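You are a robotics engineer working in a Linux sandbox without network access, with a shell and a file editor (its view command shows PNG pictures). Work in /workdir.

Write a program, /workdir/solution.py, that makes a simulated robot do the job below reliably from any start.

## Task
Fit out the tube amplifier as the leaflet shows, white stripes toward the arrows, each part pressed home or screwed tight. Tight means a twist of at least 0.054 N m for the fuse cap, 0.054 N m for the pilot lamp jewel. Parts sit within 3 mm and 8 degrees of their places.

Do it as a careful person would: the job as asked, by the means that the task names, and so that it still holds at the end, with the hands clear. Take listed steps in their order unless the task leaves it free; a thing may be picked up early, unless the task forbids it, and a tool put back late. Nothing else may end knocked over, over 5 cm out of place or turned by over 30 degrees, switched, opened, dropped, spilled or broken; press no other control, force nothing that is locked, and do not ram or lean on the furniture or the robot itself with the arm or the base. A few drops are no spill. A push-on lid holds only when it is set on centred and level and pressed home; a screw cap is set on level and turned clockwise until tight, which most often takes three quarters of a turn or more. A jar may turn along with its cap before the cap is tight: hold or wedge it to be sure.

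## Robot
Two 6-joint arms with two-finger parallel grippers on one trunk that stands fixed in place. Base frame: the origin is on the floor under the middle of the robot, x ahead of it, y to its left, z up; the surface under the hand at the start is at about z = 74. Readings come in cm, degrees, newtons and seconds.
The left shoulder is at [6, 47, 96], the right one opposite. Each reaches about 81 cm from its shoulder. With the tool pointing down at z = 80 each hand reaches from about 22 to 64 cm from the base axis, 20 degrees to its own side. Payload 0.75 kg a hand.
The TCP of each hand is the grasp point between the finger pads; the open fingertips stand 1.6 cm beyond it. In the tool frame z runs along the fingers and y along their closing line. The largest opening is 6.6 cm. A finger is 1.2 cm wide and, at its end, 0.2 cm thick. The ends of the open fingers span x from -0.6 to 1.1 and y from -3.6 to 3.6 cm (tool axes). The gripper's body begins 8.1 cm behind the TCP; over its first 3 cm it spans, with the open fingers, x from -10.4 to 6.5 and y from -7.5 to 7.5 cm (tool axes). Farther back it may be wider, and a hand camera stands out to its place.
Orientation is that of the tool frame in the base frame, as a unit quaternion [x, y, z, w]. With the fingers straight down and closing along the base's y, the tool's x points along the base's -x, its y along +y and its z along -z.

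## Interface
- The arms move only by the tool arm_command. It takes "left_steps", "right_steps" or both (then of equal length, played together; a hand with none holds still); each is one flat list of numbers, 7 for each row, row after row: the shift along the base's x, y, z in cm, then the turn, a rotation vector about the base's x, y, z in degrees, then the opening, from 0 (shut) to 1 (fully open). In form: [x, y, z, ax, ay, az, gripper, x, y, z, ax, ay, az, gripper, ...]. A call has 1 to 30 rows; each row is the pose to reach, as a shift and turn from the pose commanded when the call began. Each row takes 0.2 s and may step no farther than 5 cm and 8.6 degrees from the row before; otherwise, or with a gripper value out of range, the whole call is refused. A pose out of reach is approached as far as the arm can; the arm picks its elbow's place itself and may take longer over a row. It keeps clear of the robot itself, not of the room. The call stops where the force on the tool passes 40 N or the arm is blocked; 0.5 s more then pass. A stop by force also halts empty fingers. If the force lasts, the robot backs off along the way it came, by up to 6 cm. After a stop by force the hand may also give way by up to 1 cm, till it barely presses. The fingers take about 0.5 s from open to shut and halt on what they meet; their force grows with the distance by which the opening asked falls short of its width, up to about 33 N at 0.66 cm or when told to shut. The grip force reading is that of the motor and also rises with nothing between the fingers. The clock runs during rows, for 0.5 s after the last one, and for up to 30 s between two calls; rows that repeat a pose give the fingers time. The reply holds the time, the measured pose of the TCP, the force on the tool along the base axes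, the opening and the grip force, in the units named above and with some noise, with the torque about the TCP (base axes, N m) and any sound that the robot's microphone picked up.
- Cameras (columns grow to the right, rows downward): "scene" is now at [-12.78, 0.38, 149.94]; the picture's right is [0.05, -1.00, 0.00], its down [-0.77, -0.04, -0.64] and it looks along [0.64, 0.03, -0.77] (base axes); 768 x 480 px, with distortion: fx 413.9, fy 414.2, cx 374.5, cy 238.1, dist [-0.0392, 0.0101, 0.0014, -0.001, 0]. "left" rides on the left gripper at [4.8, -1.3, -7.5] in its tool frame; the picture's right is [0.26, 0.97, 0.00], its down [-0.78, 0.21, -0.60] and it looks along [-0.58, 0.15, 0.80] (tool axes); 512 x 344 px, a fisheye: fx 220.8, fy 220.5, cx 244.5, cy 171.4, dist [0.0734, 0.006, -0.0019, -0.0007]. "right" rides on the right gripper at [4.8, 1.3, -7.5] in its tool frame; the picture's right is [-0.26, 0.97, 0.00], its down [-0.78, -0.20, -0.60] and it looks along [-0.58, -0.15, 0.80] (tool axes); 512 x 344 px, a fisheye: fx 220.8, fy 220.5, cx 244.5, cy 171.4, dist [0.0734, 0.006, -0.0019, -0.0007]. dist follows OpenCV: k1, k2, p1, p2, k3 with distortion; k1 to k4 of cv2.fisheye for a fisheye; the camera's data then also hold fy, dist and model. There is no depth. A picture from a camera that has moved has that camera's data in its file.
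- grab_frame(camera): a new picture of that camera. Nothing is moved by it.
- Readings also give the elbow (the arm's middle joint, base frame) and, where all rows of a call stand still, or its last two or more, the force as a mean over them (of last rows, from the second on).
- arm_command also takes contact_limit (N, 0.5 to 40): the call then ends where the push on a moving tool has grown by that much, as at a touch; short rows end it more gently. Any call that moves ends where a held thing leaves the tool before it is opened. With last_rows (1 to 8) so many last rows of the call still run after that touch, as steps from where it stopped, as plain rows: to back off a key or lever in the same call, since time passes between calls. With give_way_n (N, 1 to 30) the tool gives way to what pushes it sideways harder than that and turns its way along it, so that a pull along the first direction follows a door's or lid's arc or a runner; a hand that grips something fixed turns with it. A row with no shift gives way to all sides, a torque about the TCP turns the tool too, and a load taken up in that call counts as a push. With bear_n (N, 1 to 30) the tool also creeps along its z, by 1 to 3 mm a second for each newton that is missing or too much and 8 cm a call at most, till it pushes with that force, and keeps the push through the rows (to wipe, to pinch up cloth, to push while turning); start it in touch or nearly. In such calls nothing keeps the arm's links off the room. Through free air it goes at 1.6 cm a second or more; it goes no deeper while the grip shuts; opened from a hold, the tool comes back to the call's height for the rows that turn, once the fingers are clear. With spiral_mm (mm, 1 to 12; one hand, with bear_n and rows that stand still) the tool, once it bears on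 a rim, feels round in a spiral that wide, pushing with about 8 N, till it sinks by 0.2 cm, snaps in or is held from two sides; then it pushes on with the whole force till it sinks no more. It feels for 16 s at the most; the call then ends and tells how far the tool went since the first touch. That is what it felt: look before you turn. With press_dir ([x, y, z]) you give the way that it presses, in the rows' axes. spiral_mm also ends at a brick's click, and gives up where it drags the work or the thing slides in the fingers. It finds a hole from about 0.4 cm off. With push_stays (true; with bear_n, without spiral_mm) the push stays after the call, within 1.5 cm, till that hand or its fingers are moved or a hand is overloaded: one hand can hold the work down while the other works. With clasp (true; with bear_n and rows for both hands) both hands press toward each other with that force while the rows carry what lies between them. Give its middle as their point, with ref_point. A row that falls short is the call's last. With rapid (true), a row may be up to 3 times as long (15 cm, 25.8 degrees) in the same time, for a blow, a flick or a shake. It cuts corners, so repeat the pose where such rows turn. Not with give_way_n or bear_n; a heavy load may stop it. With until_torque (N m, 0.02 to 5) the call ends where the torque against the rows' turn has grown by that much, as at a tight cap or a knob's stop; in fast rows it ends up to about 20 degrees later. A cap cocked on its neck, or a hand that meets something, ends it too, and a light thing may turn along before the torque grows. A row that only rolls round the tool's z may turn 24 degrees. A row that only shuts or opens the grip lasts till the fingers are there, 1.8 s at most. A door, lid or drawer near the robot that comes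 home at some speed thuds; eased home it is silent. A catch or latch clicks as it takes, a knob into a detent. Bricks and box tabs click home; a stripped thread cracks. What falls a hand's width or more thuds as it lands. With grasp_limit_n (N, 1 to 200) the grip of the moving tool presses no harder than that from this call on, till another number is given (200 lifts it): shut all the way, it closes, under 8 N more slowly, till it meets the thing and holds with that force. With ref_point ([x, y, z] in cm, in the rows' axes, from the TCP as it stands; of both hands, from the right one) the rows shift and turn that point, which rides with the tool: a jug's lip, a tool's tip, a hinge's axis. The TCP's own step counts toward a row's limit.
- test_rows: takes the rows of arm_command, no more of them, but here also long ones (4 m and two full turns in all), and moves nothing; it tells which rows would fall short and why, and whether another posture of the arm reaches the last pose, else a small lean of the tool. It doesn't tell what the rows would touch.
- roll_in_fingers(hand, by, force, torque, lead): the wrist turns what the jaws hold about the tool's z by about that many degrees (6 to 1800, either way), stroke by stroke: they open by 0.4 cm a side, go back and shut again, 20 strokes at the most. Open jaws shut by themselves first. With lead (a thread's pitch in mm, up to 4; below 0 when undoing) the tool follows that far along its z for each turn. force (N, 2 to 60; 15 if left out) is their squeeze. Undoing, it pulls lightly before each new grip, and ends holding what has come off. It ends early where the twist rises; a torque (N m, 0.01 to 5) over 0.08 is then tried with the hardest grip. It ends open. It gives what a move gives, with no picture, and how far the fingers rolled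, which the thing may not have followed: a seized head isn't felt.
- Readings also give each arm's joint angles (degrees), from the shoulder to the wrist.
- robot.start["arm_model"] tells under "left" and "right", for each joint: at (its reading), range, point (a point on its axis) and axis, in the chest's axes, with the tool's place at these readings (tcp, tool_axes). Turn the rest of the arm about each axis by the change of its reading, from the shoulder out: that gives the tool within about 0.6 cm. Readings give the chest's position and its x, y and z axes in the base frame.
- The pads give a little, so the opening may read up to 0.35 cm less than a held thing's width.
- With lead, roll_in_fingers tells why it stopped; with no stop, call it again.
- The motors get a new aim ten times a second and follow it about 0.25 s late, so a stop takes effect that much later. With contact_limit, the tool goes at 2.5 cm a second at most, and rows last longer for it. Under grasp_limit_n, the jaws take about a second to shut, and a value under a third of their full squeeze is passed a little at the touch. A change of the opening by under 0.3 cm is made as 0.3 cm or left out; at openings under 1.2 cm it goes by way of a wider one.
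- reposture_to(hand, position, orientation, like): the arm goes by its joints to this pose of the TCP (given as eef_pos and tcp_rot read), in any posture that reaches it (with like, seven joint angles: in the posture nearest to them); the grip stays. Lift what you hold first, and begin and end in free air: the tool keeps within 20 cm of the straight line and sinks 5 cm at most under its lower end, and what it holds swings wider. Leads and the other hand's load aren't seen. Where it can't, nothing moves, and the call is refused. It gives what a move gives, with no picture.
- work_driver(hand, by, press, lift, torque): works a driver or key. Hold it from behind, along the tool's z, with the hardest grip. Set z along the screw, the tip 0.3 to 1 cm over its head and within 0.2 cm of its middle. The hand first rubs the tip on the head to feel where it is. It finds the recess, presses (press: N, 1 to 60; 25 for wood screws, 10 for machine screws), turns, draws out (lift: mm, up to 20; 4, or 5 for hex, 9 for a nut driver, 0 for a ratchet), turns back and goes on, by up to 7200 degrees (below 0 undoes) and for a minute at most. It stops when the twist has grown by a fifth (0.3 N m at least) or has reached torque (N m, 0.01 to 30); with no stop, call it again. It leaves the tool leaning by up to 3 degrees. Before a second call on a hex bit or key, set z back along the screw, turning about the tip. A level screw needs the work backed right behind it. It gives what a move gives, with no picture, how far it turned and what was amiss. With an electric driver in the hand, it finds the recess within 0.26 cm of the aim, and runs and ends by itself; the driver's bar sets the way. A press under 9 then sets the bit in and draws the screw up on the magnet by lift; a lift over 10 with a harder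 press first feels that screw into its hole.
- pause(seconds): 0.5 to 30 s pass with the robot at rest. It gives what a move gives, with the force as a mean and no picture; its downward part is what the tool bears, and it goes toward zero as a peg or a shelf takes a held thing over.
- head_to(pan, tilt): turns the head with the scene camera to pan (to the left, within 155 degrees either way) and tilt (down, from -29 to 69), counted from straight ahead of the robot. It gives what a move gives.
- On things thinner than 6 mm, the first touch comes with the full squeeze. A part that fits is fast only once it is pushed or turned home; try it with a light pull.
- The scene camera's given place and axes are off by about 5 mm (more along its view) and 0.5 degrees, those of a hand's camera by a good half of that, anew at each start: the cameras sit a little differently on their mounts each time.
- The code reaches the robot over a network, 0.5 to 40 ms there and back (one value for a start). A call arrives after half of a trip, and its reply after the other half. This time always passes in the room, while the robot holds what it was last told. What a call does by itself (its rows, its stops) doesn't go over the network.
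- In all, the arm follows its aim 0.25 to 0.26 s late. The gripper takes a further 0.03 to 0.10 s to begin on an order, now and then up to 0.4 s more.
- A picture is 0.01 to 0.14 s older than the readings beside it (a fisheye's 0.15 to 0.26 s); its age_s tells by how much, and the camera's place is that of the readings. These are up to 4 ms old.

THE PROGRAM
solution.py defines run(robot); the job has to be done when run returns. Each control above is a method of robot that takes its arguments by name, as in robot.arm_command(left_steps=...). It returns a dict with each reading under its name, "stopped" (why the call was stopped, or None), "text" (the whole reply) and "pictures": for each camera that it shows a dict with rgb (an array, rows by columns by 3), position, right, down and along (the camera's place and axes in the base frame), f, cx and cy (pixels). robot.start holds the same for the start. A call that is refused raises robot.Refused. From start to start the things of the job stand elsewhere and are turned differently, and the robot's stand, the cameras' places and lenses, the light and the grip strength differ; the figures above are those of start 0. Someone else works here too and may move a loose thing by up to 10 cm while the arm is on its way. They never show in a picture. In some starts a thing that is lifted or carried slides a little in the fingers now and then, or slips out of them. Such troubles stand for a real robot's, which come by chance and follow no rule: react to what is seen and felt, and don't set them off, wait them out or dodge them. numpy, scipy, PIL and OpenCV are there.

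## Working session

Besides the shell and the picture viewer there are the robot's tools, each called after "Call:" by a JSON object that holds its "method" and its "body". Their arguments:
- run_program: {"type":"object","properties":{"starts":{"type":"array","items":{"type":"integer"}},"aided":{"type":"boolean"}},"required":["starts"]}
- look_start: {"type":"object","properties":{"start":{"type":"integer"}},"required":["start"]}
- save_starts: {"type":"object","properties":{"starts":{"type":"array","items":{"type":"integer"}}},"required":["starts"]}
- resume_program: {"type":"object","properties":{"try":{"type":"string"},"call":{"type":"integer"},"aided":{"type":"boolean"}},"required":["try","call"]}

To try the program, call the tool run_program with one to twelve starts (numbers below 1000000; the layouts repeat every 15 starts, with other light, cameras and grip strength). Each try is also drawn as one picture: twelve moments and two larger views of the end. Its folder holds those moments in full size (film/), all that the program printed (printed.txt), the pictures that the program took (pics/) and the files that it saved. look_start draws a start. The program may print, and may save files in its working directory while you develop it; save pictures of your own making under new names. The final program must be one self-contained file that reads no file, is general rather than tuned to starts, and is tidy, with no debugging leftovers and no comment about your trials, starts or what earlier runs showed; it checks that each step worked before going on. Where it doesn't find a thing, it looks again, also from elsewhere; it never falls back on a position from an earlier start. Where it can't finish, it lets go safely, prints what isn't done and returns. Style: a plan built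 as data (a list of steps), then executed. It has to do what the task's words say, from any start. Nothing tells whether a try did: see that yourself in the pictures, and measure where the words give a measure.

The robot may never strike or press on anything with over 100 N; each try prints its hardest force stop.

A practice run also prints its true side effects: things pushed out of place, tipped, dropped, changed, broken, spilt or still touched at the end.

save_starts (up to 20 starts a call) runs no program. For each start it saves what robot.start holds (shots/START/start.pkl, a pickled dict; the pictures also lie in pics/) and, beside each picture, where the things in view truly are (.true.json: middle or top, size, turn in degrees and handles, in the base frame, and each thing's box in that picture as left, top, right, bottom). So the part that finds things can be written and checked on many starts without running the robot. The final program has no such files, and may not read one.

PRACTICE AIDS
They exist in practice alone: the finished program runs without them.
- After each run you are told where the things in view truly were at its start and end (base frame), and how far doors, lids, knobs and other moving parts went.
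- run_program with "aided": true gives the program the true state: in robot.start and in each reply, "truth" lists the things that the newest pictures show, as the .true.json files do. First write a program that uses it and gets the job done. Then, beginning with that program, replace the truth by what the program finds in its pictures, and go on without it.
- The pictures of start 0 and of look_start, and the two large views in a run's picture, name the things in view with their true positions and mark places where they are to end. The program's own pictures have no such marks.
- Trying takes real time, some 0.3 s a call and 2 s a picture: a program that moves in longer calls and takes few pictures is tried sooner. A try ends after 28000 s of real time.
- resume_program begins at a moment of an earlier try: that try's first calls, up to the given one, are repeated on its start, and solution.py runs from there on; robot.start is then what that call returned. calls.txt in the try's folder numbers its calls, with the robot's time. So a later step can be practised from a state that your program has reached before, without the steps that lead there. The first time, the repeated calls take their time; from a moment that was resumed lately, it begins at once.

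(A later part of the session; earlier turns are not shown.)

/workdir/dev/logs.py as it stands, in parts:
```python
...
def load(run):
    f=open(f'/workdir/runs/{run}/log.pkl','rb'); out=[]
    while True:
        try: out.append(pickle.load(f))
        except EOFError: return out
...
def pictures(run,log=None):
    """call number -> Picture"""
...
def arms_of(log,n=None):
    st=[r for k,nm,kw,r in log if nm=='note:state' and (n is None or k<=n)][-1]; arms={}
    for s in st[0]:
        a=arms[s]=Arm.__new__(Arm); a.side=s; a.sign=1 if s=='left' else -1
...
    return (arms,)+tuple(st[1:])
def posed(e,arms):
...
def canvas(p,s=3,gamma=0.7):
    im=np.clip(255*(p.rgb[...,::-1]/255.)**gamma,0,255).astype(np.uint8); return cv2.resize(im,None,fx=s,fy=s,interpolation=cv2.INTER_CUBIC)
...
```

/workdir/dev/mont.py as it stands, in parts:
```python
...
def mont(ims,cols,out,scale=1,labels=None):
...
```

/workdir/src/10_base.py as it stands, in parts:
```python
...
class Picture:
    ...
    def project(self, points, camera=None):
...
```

```bash
cd /workdir && cat dev/logs.py dev/state.py dev/e10.py dev/e11.py && ls runs runs/017_start4 && ls runs/017_start4/pics | tail -20
```

```text
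import sys,pickle,glob,os; sys.path.insert(0,'/workdir/dev')
from lib import *; from mont import mont
np.set_printoptions(precision=2,suppress=True,linewidth=220)
def load(run):
    f=open(f'/workdir/runs/{run}/log.pkl','rb'); out=[]
    while True:
        try: out.append(pickle.load(f))
        except EOFError: return out
def picfiles(run,cam):
    return sorted(glob.glob(f'/workdir/runs/{run}/pics/*_{cam}.png'),key=lambda a:int(os.path.basename(a).split('_')[0]))
def pictures(run,log=None):
    """call number -> Picture"""
    log=log or load(run); out={}; fs={c:picfiles(run,c) for c in ('left','right','scene')}; k={c:0 for c in fs}
    if not log[0][3]['pictures']:
        for c in fs: k[c]=len(fs[c])-sum(c in r.get('pictures',{}) for n,nm,kw,r in log if not nm.startswith('note'))
    for n,name,kw,rep in log:
        if name.startswith('note'): continue
        if 'left_eef_pos' in rep: last=rep
        for c,p in rep.get('pictures',{}).items():
            if k[c]>=len(fs[c]): continue
            out[(n,c) if name=='start' else n]=(c,p,fs[c][k[c]],last); k[c]+=1
    return out
def getpic(e):
    c,p,f=e[:3]; P=Picture({**p,'rgb':cv2.imread(f)[...,::-1]}); P.cam=c; P.file=f; return P
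def readpose(rep,h): return pose(rep[h+'_eef_pos'],Rotation.from_quat(rep[h+'_tcp_rot']).as_matrix())
class FakeRobot:
    def __init__(s,start): s.start=start
def arms_of(log,n=None):
    st=[r for k,nm,kw,r in log if nm=='note:state' and (n is None or k<=n)][-1]; arms={}
    for s in st[0]:
        a=arms[s]=Arm.__new__(Arm); a.side=s; a.sign=1 if s=='left' else -1
        a.errors,a.mount,a.aim,a.way=st[0][s][:4]; a.sounds=[]; a.take(log[0][3])
    return (arms,)+tuple(st[1:])
def posed(e,arms):
    p=getpic(e); a=arms[p.cam]; a.take(e[3]); p.joints=a.joints; p.opening=a.opening; p.tool=a.tool_at(p.joints); p.pose=p.tool@a.camera_in_tool(); return p
def canvas(p,s=3,gamma=0.7):
    im=np.clip(255*(p.rgb[...,::-1]/255.)**gamma,0,255).astype(np.uint8); return cv2.resize(im,None,fx=s,fy=s,interpolation=cv2.INTER_CUBIC)
def draw(im,px,s=3,col=(0,255,0),closed=False):
    cv2.polylines(im,[np.round(((np.asarray(px)+.5)*s-.5)*16).astype(np.int32)],closed,col,1,cv2.LINE_AA,4)
def ring(r,z,n=40):
    a=np.linspace(0,2*np.pi,n); return np.c_[r*np.cos(a),r*np.sin(a),z+0*a]
def truth_at(log,n):
    return [r for k,nm,kw,r in log if k<=n and not nm.startswith('note') and 'truth' in r][-1]['truth']
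import sys,pickle,base64; sys.path.insert(0,'/workdir/dev')
from logs import load
o=[r for n,nm,k,r in load(sys.argv[1]) if nm=='note:state' and n==int(sys.argv[2])][-1]
open('/workdir/dev/st.py','w').write('STATE=%r\n'%base64.b64encode(pickle.dumps(o)))
def run(robot):
    arms,C=calib(robot); L=arms['left']; R=arms['right']
    save_state(robot,arms,C)
    held,t=a_pick(robot,L,'preamp',np.array([51.3,30.0]),rad(-35),rad(15),79.4,3.6)
    a_place(robot,L,'preamp',held,t,np.array([45.05+.15,8.7,0]),yaw_of(C)-rad(t['yaw']),80.6,30,opening=3.6,depth=1)
    held,t=a_pick(robot,L,'shield',np.array([39.7,23.9]),rad(-35),rad(10),79.0,4.4)
    a_place(robot,L,'shield',held,t,np.array([45.05+.15,8.7,0]),0,85.5,30,opening=4.4,depth=6)
    held,t=a_pick(robot,L,'power',np.array([60.3,40.7]),rad(-5),rad(20),82.5,4.4)
    a_place(robot,L,'power',held,t,np.array([50.55+.15,11.6,0]),yaw_of(C)-rad(t['yaw']),81.2,35,opening=4.4,depth=1.6)
    L.line_to(tool_pose([28,36,104],0))
    held,t=a_pick(robot,R,'glass fuse',np.array([53.6,-32.9]),rad(35),rad(15),77.3,2.2)
    a_place(robot,R,'glass fuse',held,t,np.array([45.4+.15,-8.6,0]),0,81.7,0,opening=2.2,depth=2.0)
    R.line_to(tool_pose([42,-24,86],0),grip=6.6); R.look()
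    R.line_to(tool_pose([42,-30,84],rad(60),rad(20))); R.look()
    R.line_to(tool_pose([28,-36,104],0))
    L.line_to(tool_pose([37,42,86],0),grip=6.6); L.look()
    L.line_to(tool_pose([34,46,84],rad(-50),rad(20))); L.look()
    L.line_to(tool_pose([28,36,104],0))
    save_state(robot,arms,C)
def run(robot):
    rng=np.random.default_rng(int(robot.start['left_eef_pos'][0]*100))
    arms={s:Arm(robot,s) for s in SHOULDERS}
    for a in arms.values():
        T=tool_pose([28,a.sign*36,104],0); q=backward(pose(-SHOULDERS[a.side])@T)
        like=np.degrees(q); like[[0,3,5]]*=-a.sign
        a.take(robot.reposture_to(hand=a.side,position=list(T[:3,3]),orientation=list(Rotation.from_matrix(T[:3,:3]).as_quat()),like=[float(v) for v in np.insert(like,2,0)]))
        a.aim=q; print(a.reply['clock'],np.degrees(a.joints-q),a.reply[a.side+'_joint angles'],like)
    def go(a,q,rest,step=None):
        n=int(np.max(abs(q-a.aim))/rad(step or 3))+1
        while True:
            b=np.linspace(a.aim,q,n+1); st=np.array([difference(forward(y),forward(x)) for x,y in zip(b,b[1:])])
            if norm(st[:,:3],axis=1).max()<4.5 and norm(st[:,3:],axis=1).max()<rad(8): break
            n+=1
        a.send(list(b[1:])+[q]*rest)
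    for a in arms.values():
        for i in range(14 if a.sign>0 else 7):
            while True:
                r=rng.uniform(33,74); w=rad(rng.uniform(18,30)) if a.sign>0 else rad(rng.uniform(15,50)); z=rng.uniform(82,94) if a.sign>0 else rng.uniform(93,97)
                if a.sign<0: r=min(r,62 if w>rad(25) else 52)
                T=tool_pose([r*np.cos(w),r*np.sin(w),z-96],w+rad(rng.uniform(-35,35)),rad(rng.uniform(0,50))); q=backward(T)
                if q is not None and q[4]>rad(25) and q[2]>rad(42) and abs(q[3])<rad(50): break
            go(a,q,0,5)
            for k in range(4):
                d=rng.choice([-1,1],6) if k%2==0 else -d
                q0=a.joints.copy(); go(a,q+d*rad([1,2.2,1.6,1.5,1.5,2]),2,0.8)
                robot.note('band',(a.side,a.joints,a.aim,d,a.joints-q0))
        go(a,backward(pose(-SHOULDERS[a.side])@tool_pose([28,a.sign*36,104],0)),0,5)
runs:
002_start1
003_start0
004_start7
005_start0
006_start0
006_start15
006_start30
007_start19
007_start4
007_start6
007_start7
008_start4
009_start4
010_start4
011_start4
012_start4
013_start4
014_start4
015_start4
016_start19
016_start4
016_start7
017_start4

runs/017_start4:
calls.txt
film
film.png
log.pkl
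pics
printed.txt
solution.py
241_right.json
241_right.png
249_right.json
249_right.png
253_right.json
253_right.png
260_right.json
260_right.png
268_right.json
268_right.png
271_right.json
271_right.png
275_right.json
275_right.png
277_right.json
277_right.png
280_left.json
280_left.png
282_left.json
282_left.png
```

View /workdir/start0/pics/000_scene.png

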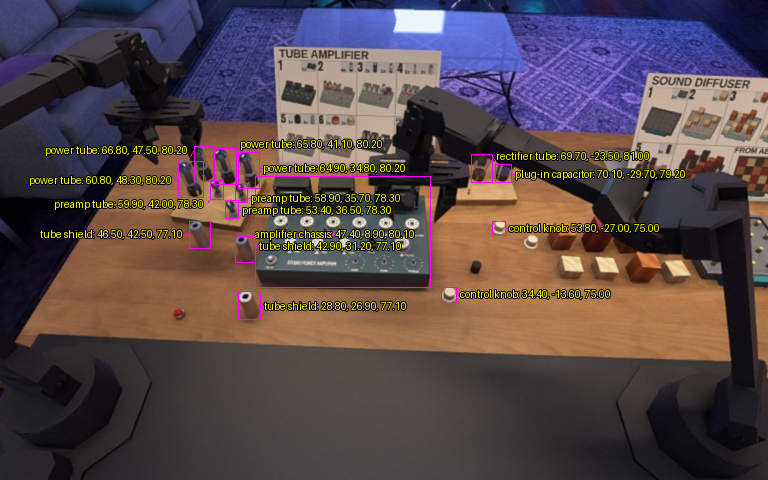

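```bash
cd /workdir && cat dev/mont.py && python3 - <<'E'
import sys; sys.path.insert(0,'dev')
from logs import *
log=load('017_start4'); P=pictures('017_start4',log); arms,C,_=arms_of(log)
ks=[k for k in P if not isinstance(k,tuple)][-4:]; print(ks)
ims=[canvas(posed(P[k],arms),2) for k in ks]
cv2.imwrite('v/a.png',np.vstack([np.hstack(ims[:2]),np.hstack(ims[2:])]))
print([(n,r.keys() if False else '') for n,nm,k,r in log if nm=='note:state'])
E
tail -60 runs/017_start4/printed.txt | cut -c1-260
```

```text
import cv2,numpy as np
def mont(ims,cols,out,scale=1,labels=None):
    ims=[cv2.resize(i,None,fx=scale,fy=scale,interpolation=cv2.INTER_CUBIC) if scale!=1 else i.copy() for i in ims]
    h=max(i.shape[0] for i in ims); w=max(i.shape[1] for i in ims)
    rows=(len(ims)+cols-1)//cols
    o=np.zeros((rows*h,cols*w,3),np.uint8)
    for k,i in enumerate(ims):
        if i.ndim==2: i=cv2.cvtColor(i,cv2.COLOR_GRAY2BGR)
        o[k//cols*h:k//cols*h+i.shape[0],k%cols*w:k%cols*w+i.shape[1]]=i
        if labels: cv2.putText(o,str(labels[k]),(k%cols*w+3,k//cols*h+14),0,0.45,(0,255,255),1,cv2.LINE_AA)
    cv2.imwrite(out,o)
[238, 240, 243, 245]
[(38, ''), (246, '')]
[49.93 -3.04 79.6 ] -89.2305908870034 16
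state at 38
PICK preamp tube [2.1, 2.1, 5.6] centre [51.3, 30.0, 78.3] yaw -97.0 tilt 0 foot_top_z [75.5, 81.1]
 closed off [ 0.04  0.04 -0.15] rot [-0.06 -1.15  0.2 ] e [ 0.08  0.62 -0.    0.05 -0.04 -0.01] F [1.6 0.6 3.8] op 1.96 32.8 
  lifted centre [51.3, 30.1, 81.2] yaw -97.0 tilt 0 foot_top_z [78.4, 84.0] [51.45 30.03 78.4 ]
  hover centre [45.3, 8.8, 84.2] yaw -89.0 tilt 0 foot_top_z [81.4, 87.0] model [45.21  8.7  81.4 ] spot [45.2  8.7  0. ]
  lowered off [-0.   -0.06  0.47] rot [-2.56 -2.16 -0.34] e [-0.06 -0.13 -0.06 -0.12  0.32  0.09] F [-4.9  5.2  7.1] op 1.96 32.9 
    centre [44.9, 8.8, 82.8] yaw -89.0 tilt 3 foot_top_z [80.0, 85.7]
   [84] heard: snap
  press [-0.53 -0.54 -0.57 -0.58 -0.65 -0.66 -0.66]
  pressed off [ 0.07 -0.14  0.33] rot [-2.83 -2.43  0.09] e [-0.03  1.5   0.33 -0.07  0.01 -0.25] F [ 3.3 -4.4 -2.2] op 1.96 33.4 
    centre [45.0, 8.8, 82.7] yaw -89.0 tilt 0 foot_top_z [79.9, 85.5]
  END centre [45.0, 8.7, 82.7] yaw -89.0 tilt 0 foot_top_z [79.9, 85.5]
PICK tube shield [2.7, 2.8, 6.3] centre [39.7, 23.9, 77.1] yaw -105.0 tilt 0 foot_top_z [74.0, 80.3]
 closed off [ 0.04 -0.   -0.05] rot [ 0.59 -0.39 -0.14] e [-0.15  0.43  0.11  0.17 -0.07 -0.41] F [-2.4  2.   5.3] op 2.71 32.9 
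  lifted centre [39.7, 24.0, 80.1] yaw -105.0 tilt 1 foot_top_z [77.0, 83.3] [39.86 23.95 76.95]
  hover centre [45.2, 8.7, 89.8] yaw -105.0 tilt 0 foot_top_z [86.7, 93.0] model [45.19  8.65 86.65] spot [45.2  8.7  0. ]
  lowered off [ 0.14 -0.2   0.25] rot [-1.62 -1.23 -0.05] e [ 0.19 -0.21  0.44  0.08  0.36  0.29] F [-4.   4.9  8.4] op 2.71 33.2 
    centre [45.0, 8.7, 82.9] yaw -105.0 tilt 1 foot_top_z [79.7, 86.1]
   [143] heard: snap
  press [-5.75 -5.78 -5.8  -5.8  -5.91 -5.93 -6.4 ]
  pressed off [-0.05 -0.04 -0.43] rot [-1.39 -0.8   0.05] e [ 0.02  1.53  0.4  -0.12 -0.05  0.08] F [ 1.9 -2.  -3.7] op 2.71 33.0 
    centre [45.0, 8.7, 82.8] yaw -104.0 tilt 0 foot_top_z [79.6, 85.9]
  END centre [45.0, 8.7, 82.8] yaw -104.0 tilt 0 foot_top_z [79.6, 85.9]
PICK power tube [3.3, 3.3, 10.9] centre [60.3, 40.7, 80.2] yaw -52.0 tilt 0 foot_top_z [74.8, 85.7]
 closed off [-0.07  0.03 -0.13] rot [0.27 0.54 0.31] e [ 0.02  0.57  0.11  0.24  0.42 -0.17] F [-4.7  0.3  3.9] op 2.9 32.6 
  lifted centre [60.4, 41.0, 83.2] yaw -51.0 tilt 1 foot_top_z [77.7, 88.6] [60.46 40.68 77.7 ]
  hover centre [50.8, 11.5, 87.5] yaw -89.0 tilt 0 foot_top_z [82.1, 93.0] model [50.75 11.59 82.19] spot [50.7 11.6  0. ]
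  lowered off [ 0.01 -0.01  0.42] rot [-1.63 -2.22  0.5 ] e [ 0.03  1.79 -0.4   0.19  0.69 -0.16] F [12.2 -8.4  3.8] op 2.9 33.6 
    centre [50.3, 11.8, 85.4] yaw -87.0 tilt 1 foot_top_z [79.9, 90.9]
   [193] heard: snap
  press [-1.18 -1.19 -1.2  -1.3  -1.28 -1.28 -1.28 -1.27]
  pressed off [ 0.07 -0.1   0.31] rot [-1.74 -2.42  0.59] e [-0.03  1.56  0.33 -0.09  0.03 -0.13] F [-5.   3.9 -5.9] op 2.9 32.4 
    centre [50.3, 11.8, 85.3] yaw -87.0 tilt 0 foot_top_z [79.8, 90.7]
  END centre [50.3, 11.8, 85.3] yaw -87.0 tilt 0 foot_top_z [79.8, 90.7]
PICK glass fuse [0.6, 0.6, 3.2] centre [53.6, -32.9, 76.0] yaw -83.0 tilt 0 foot_top_z [74.4, 77.6]
 closed off [-0.02 -0.07 -0.17] rot [-0.01  0.    0.28] e [-0.04  0.41  0.15 -0.2   0.22 -0.26] F [-3.1 -1.1  4.2] op 0.48 33.0 
  lifted centre [53.5, -32.9, 79.1] yaw -83.0 tilt 1 foot_top_z [77.5, 80.7] [ 53.72 -32.94  77.44]
  hover centre [45.1, -8.5, 84.2] yaw -83.0 tilt 1 foot_top_z [82.6, 85.8] model [45.48 -8.57 82.6 ] spot [45.55 -8.6   0.  ]
  lowered off [0.08 0.09 1.95] rot [-0.07 -0.53 -0.25] e [ 0.04 -0.63  0.49 -0.17  0.59  0.25] F [-13.6 -13.7  12.4] op 0.48 32.7 
    centre [45.4, -8.6, 83.3] yaw -82.0 tilt 1 foot_top_z [81.6, 84.9]
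  END centre [45.3, -8.7, 81.2] yaw -78.0 tilt 0 foot_top_z [79.6, 82.8]
state at 246
real time 271, cpu 6, calls 246
```

View /workdir/v/a.png

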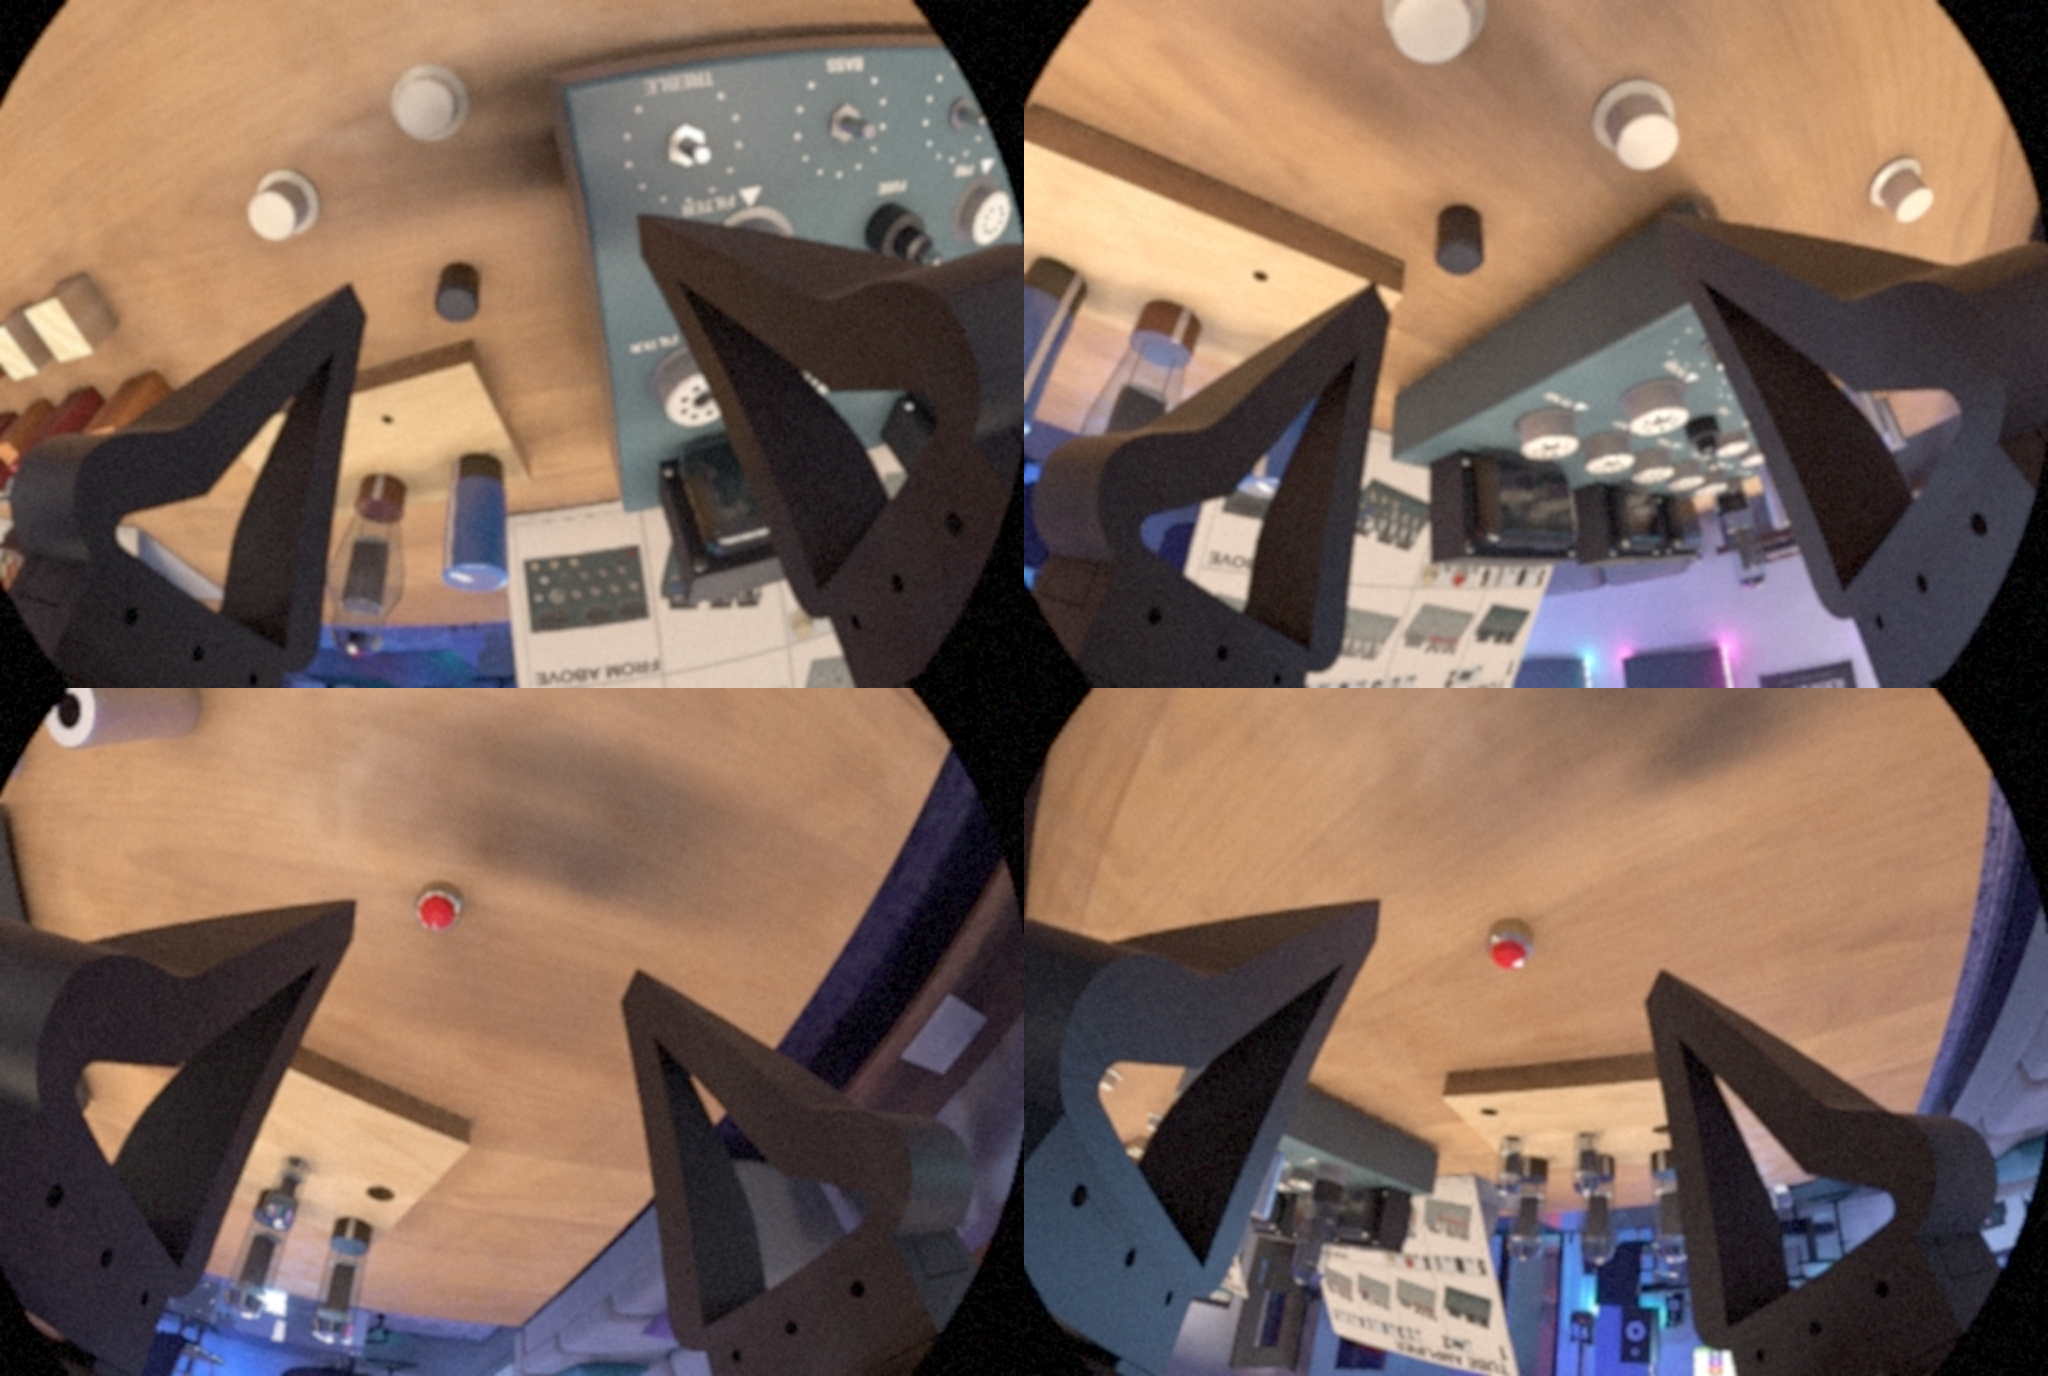

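```bash
cd /workdir && python3 - <<'E'
import sys; sys.path.insert(0,'dev')
from logs import *
log=load('017_start4'); P=pictures('017_start4',log); arms,C,_=arms_of(log)
ks=[k for k in P if not isinstance(k,tuple) and k>38]; print(ks)
ims=[canvas(posed(P[k],arms),2)[0:688,200:800] for k in ks]
sel=[0,1,2,3,4,7,8,9,10,14,15,16,17,21,22,23,24]
mont([ims[i] for i in sel][:12],4,'v/a.png',0.8,[ks[i] for i in sel])
mont([ims[i] for i in sel][12:],3,'v/b.png',1,[ks[i] for i in sel][12:])
E
```

```text
[41, 54, 58, 64, 80, 88, 91, 95, 101, 105, 111, 139, 147, 150, 154, 162, 166, 175, 190, 199, 202, 207, 214, 218, 224, 232, 235, 238, 240, 243, 245]
```

View /workdir/v/a.png

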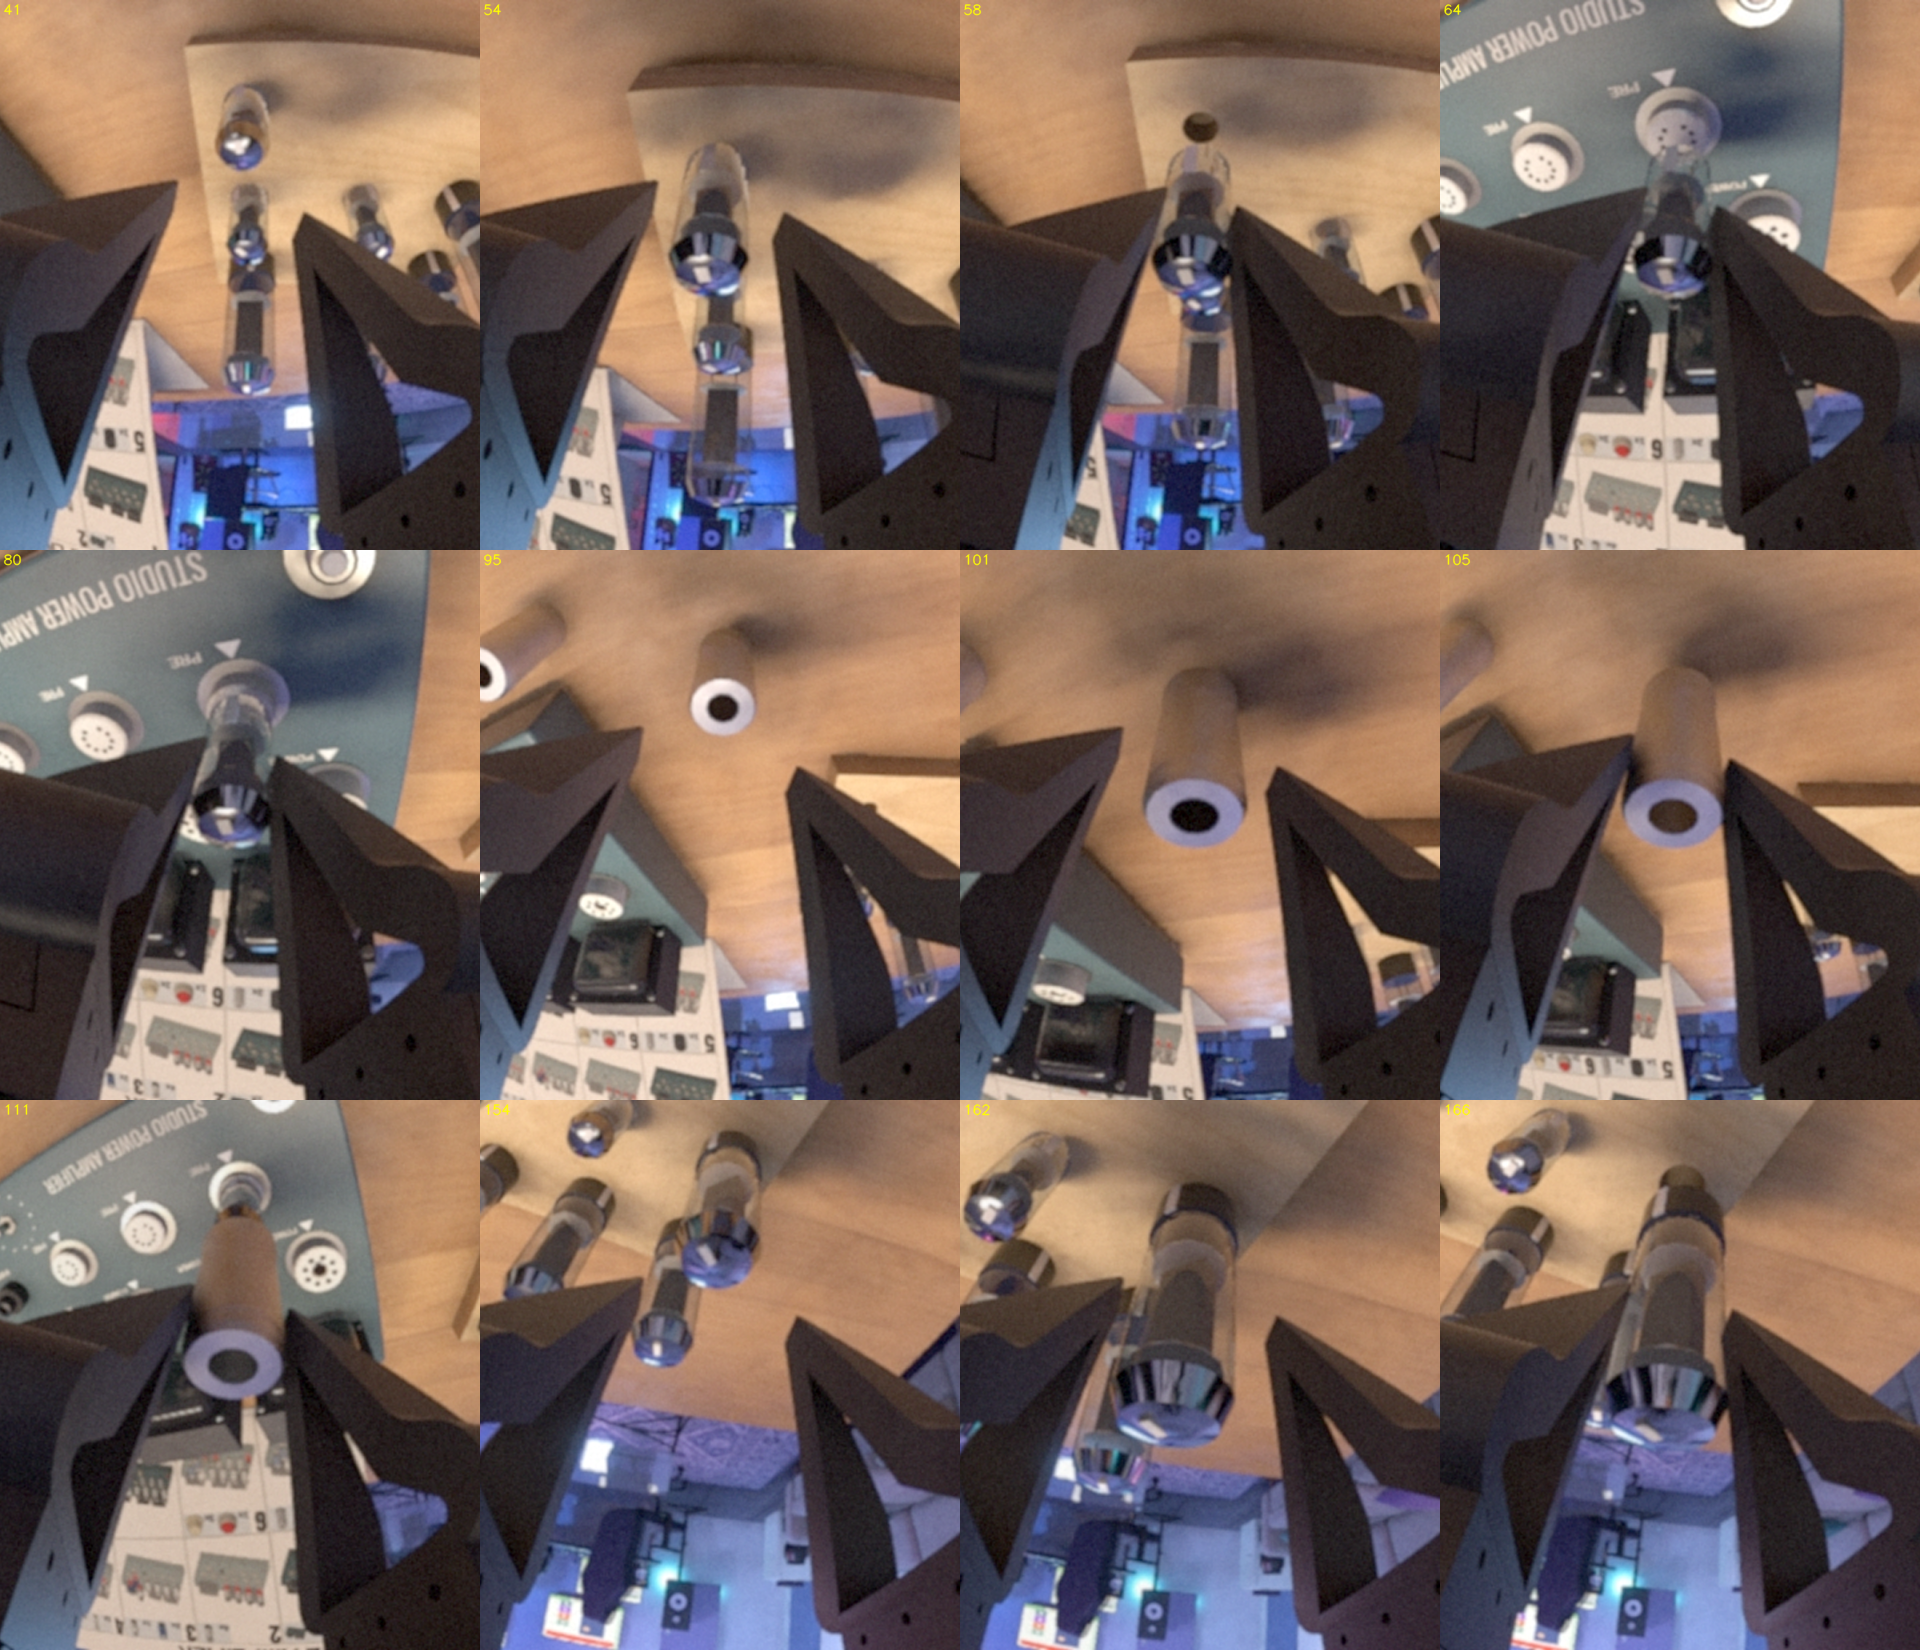

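```bash
cd /workdir && python3 - <<'E'
import sys; sys.path.insert(0,'dev')
from logs import *
log=load('017_start4'); P=pictures('017_start4',log); arms,C,_=arms_of(log)
def crop(p,pt,half,s):
    u,v=p.project(np.array(pt,float)); im=canvas(p,s,0.8); u=int(u*s);v=int(v*s); im=cv2.copyMakeBorder(im,half,half,half,half,0); return im[v:v+2*half,u:u+2*half]
ims=[]
for k,pt in [(41,(51.45,30,78)),(54,(51.45,30,78)),(58,(51.45,30,81)),(64,(45.2,8.7,84)),(91,(45.2,8.7,82.5)),(154,(52,36,78)),(238,(50,-24,75)),(243,(37,42,75))]:
    p=posed(P[k],arms); ims.append(crop(p,pt,230,6))
mont(ims,4,'v/a.png')
E
```

```text
(no output)
```

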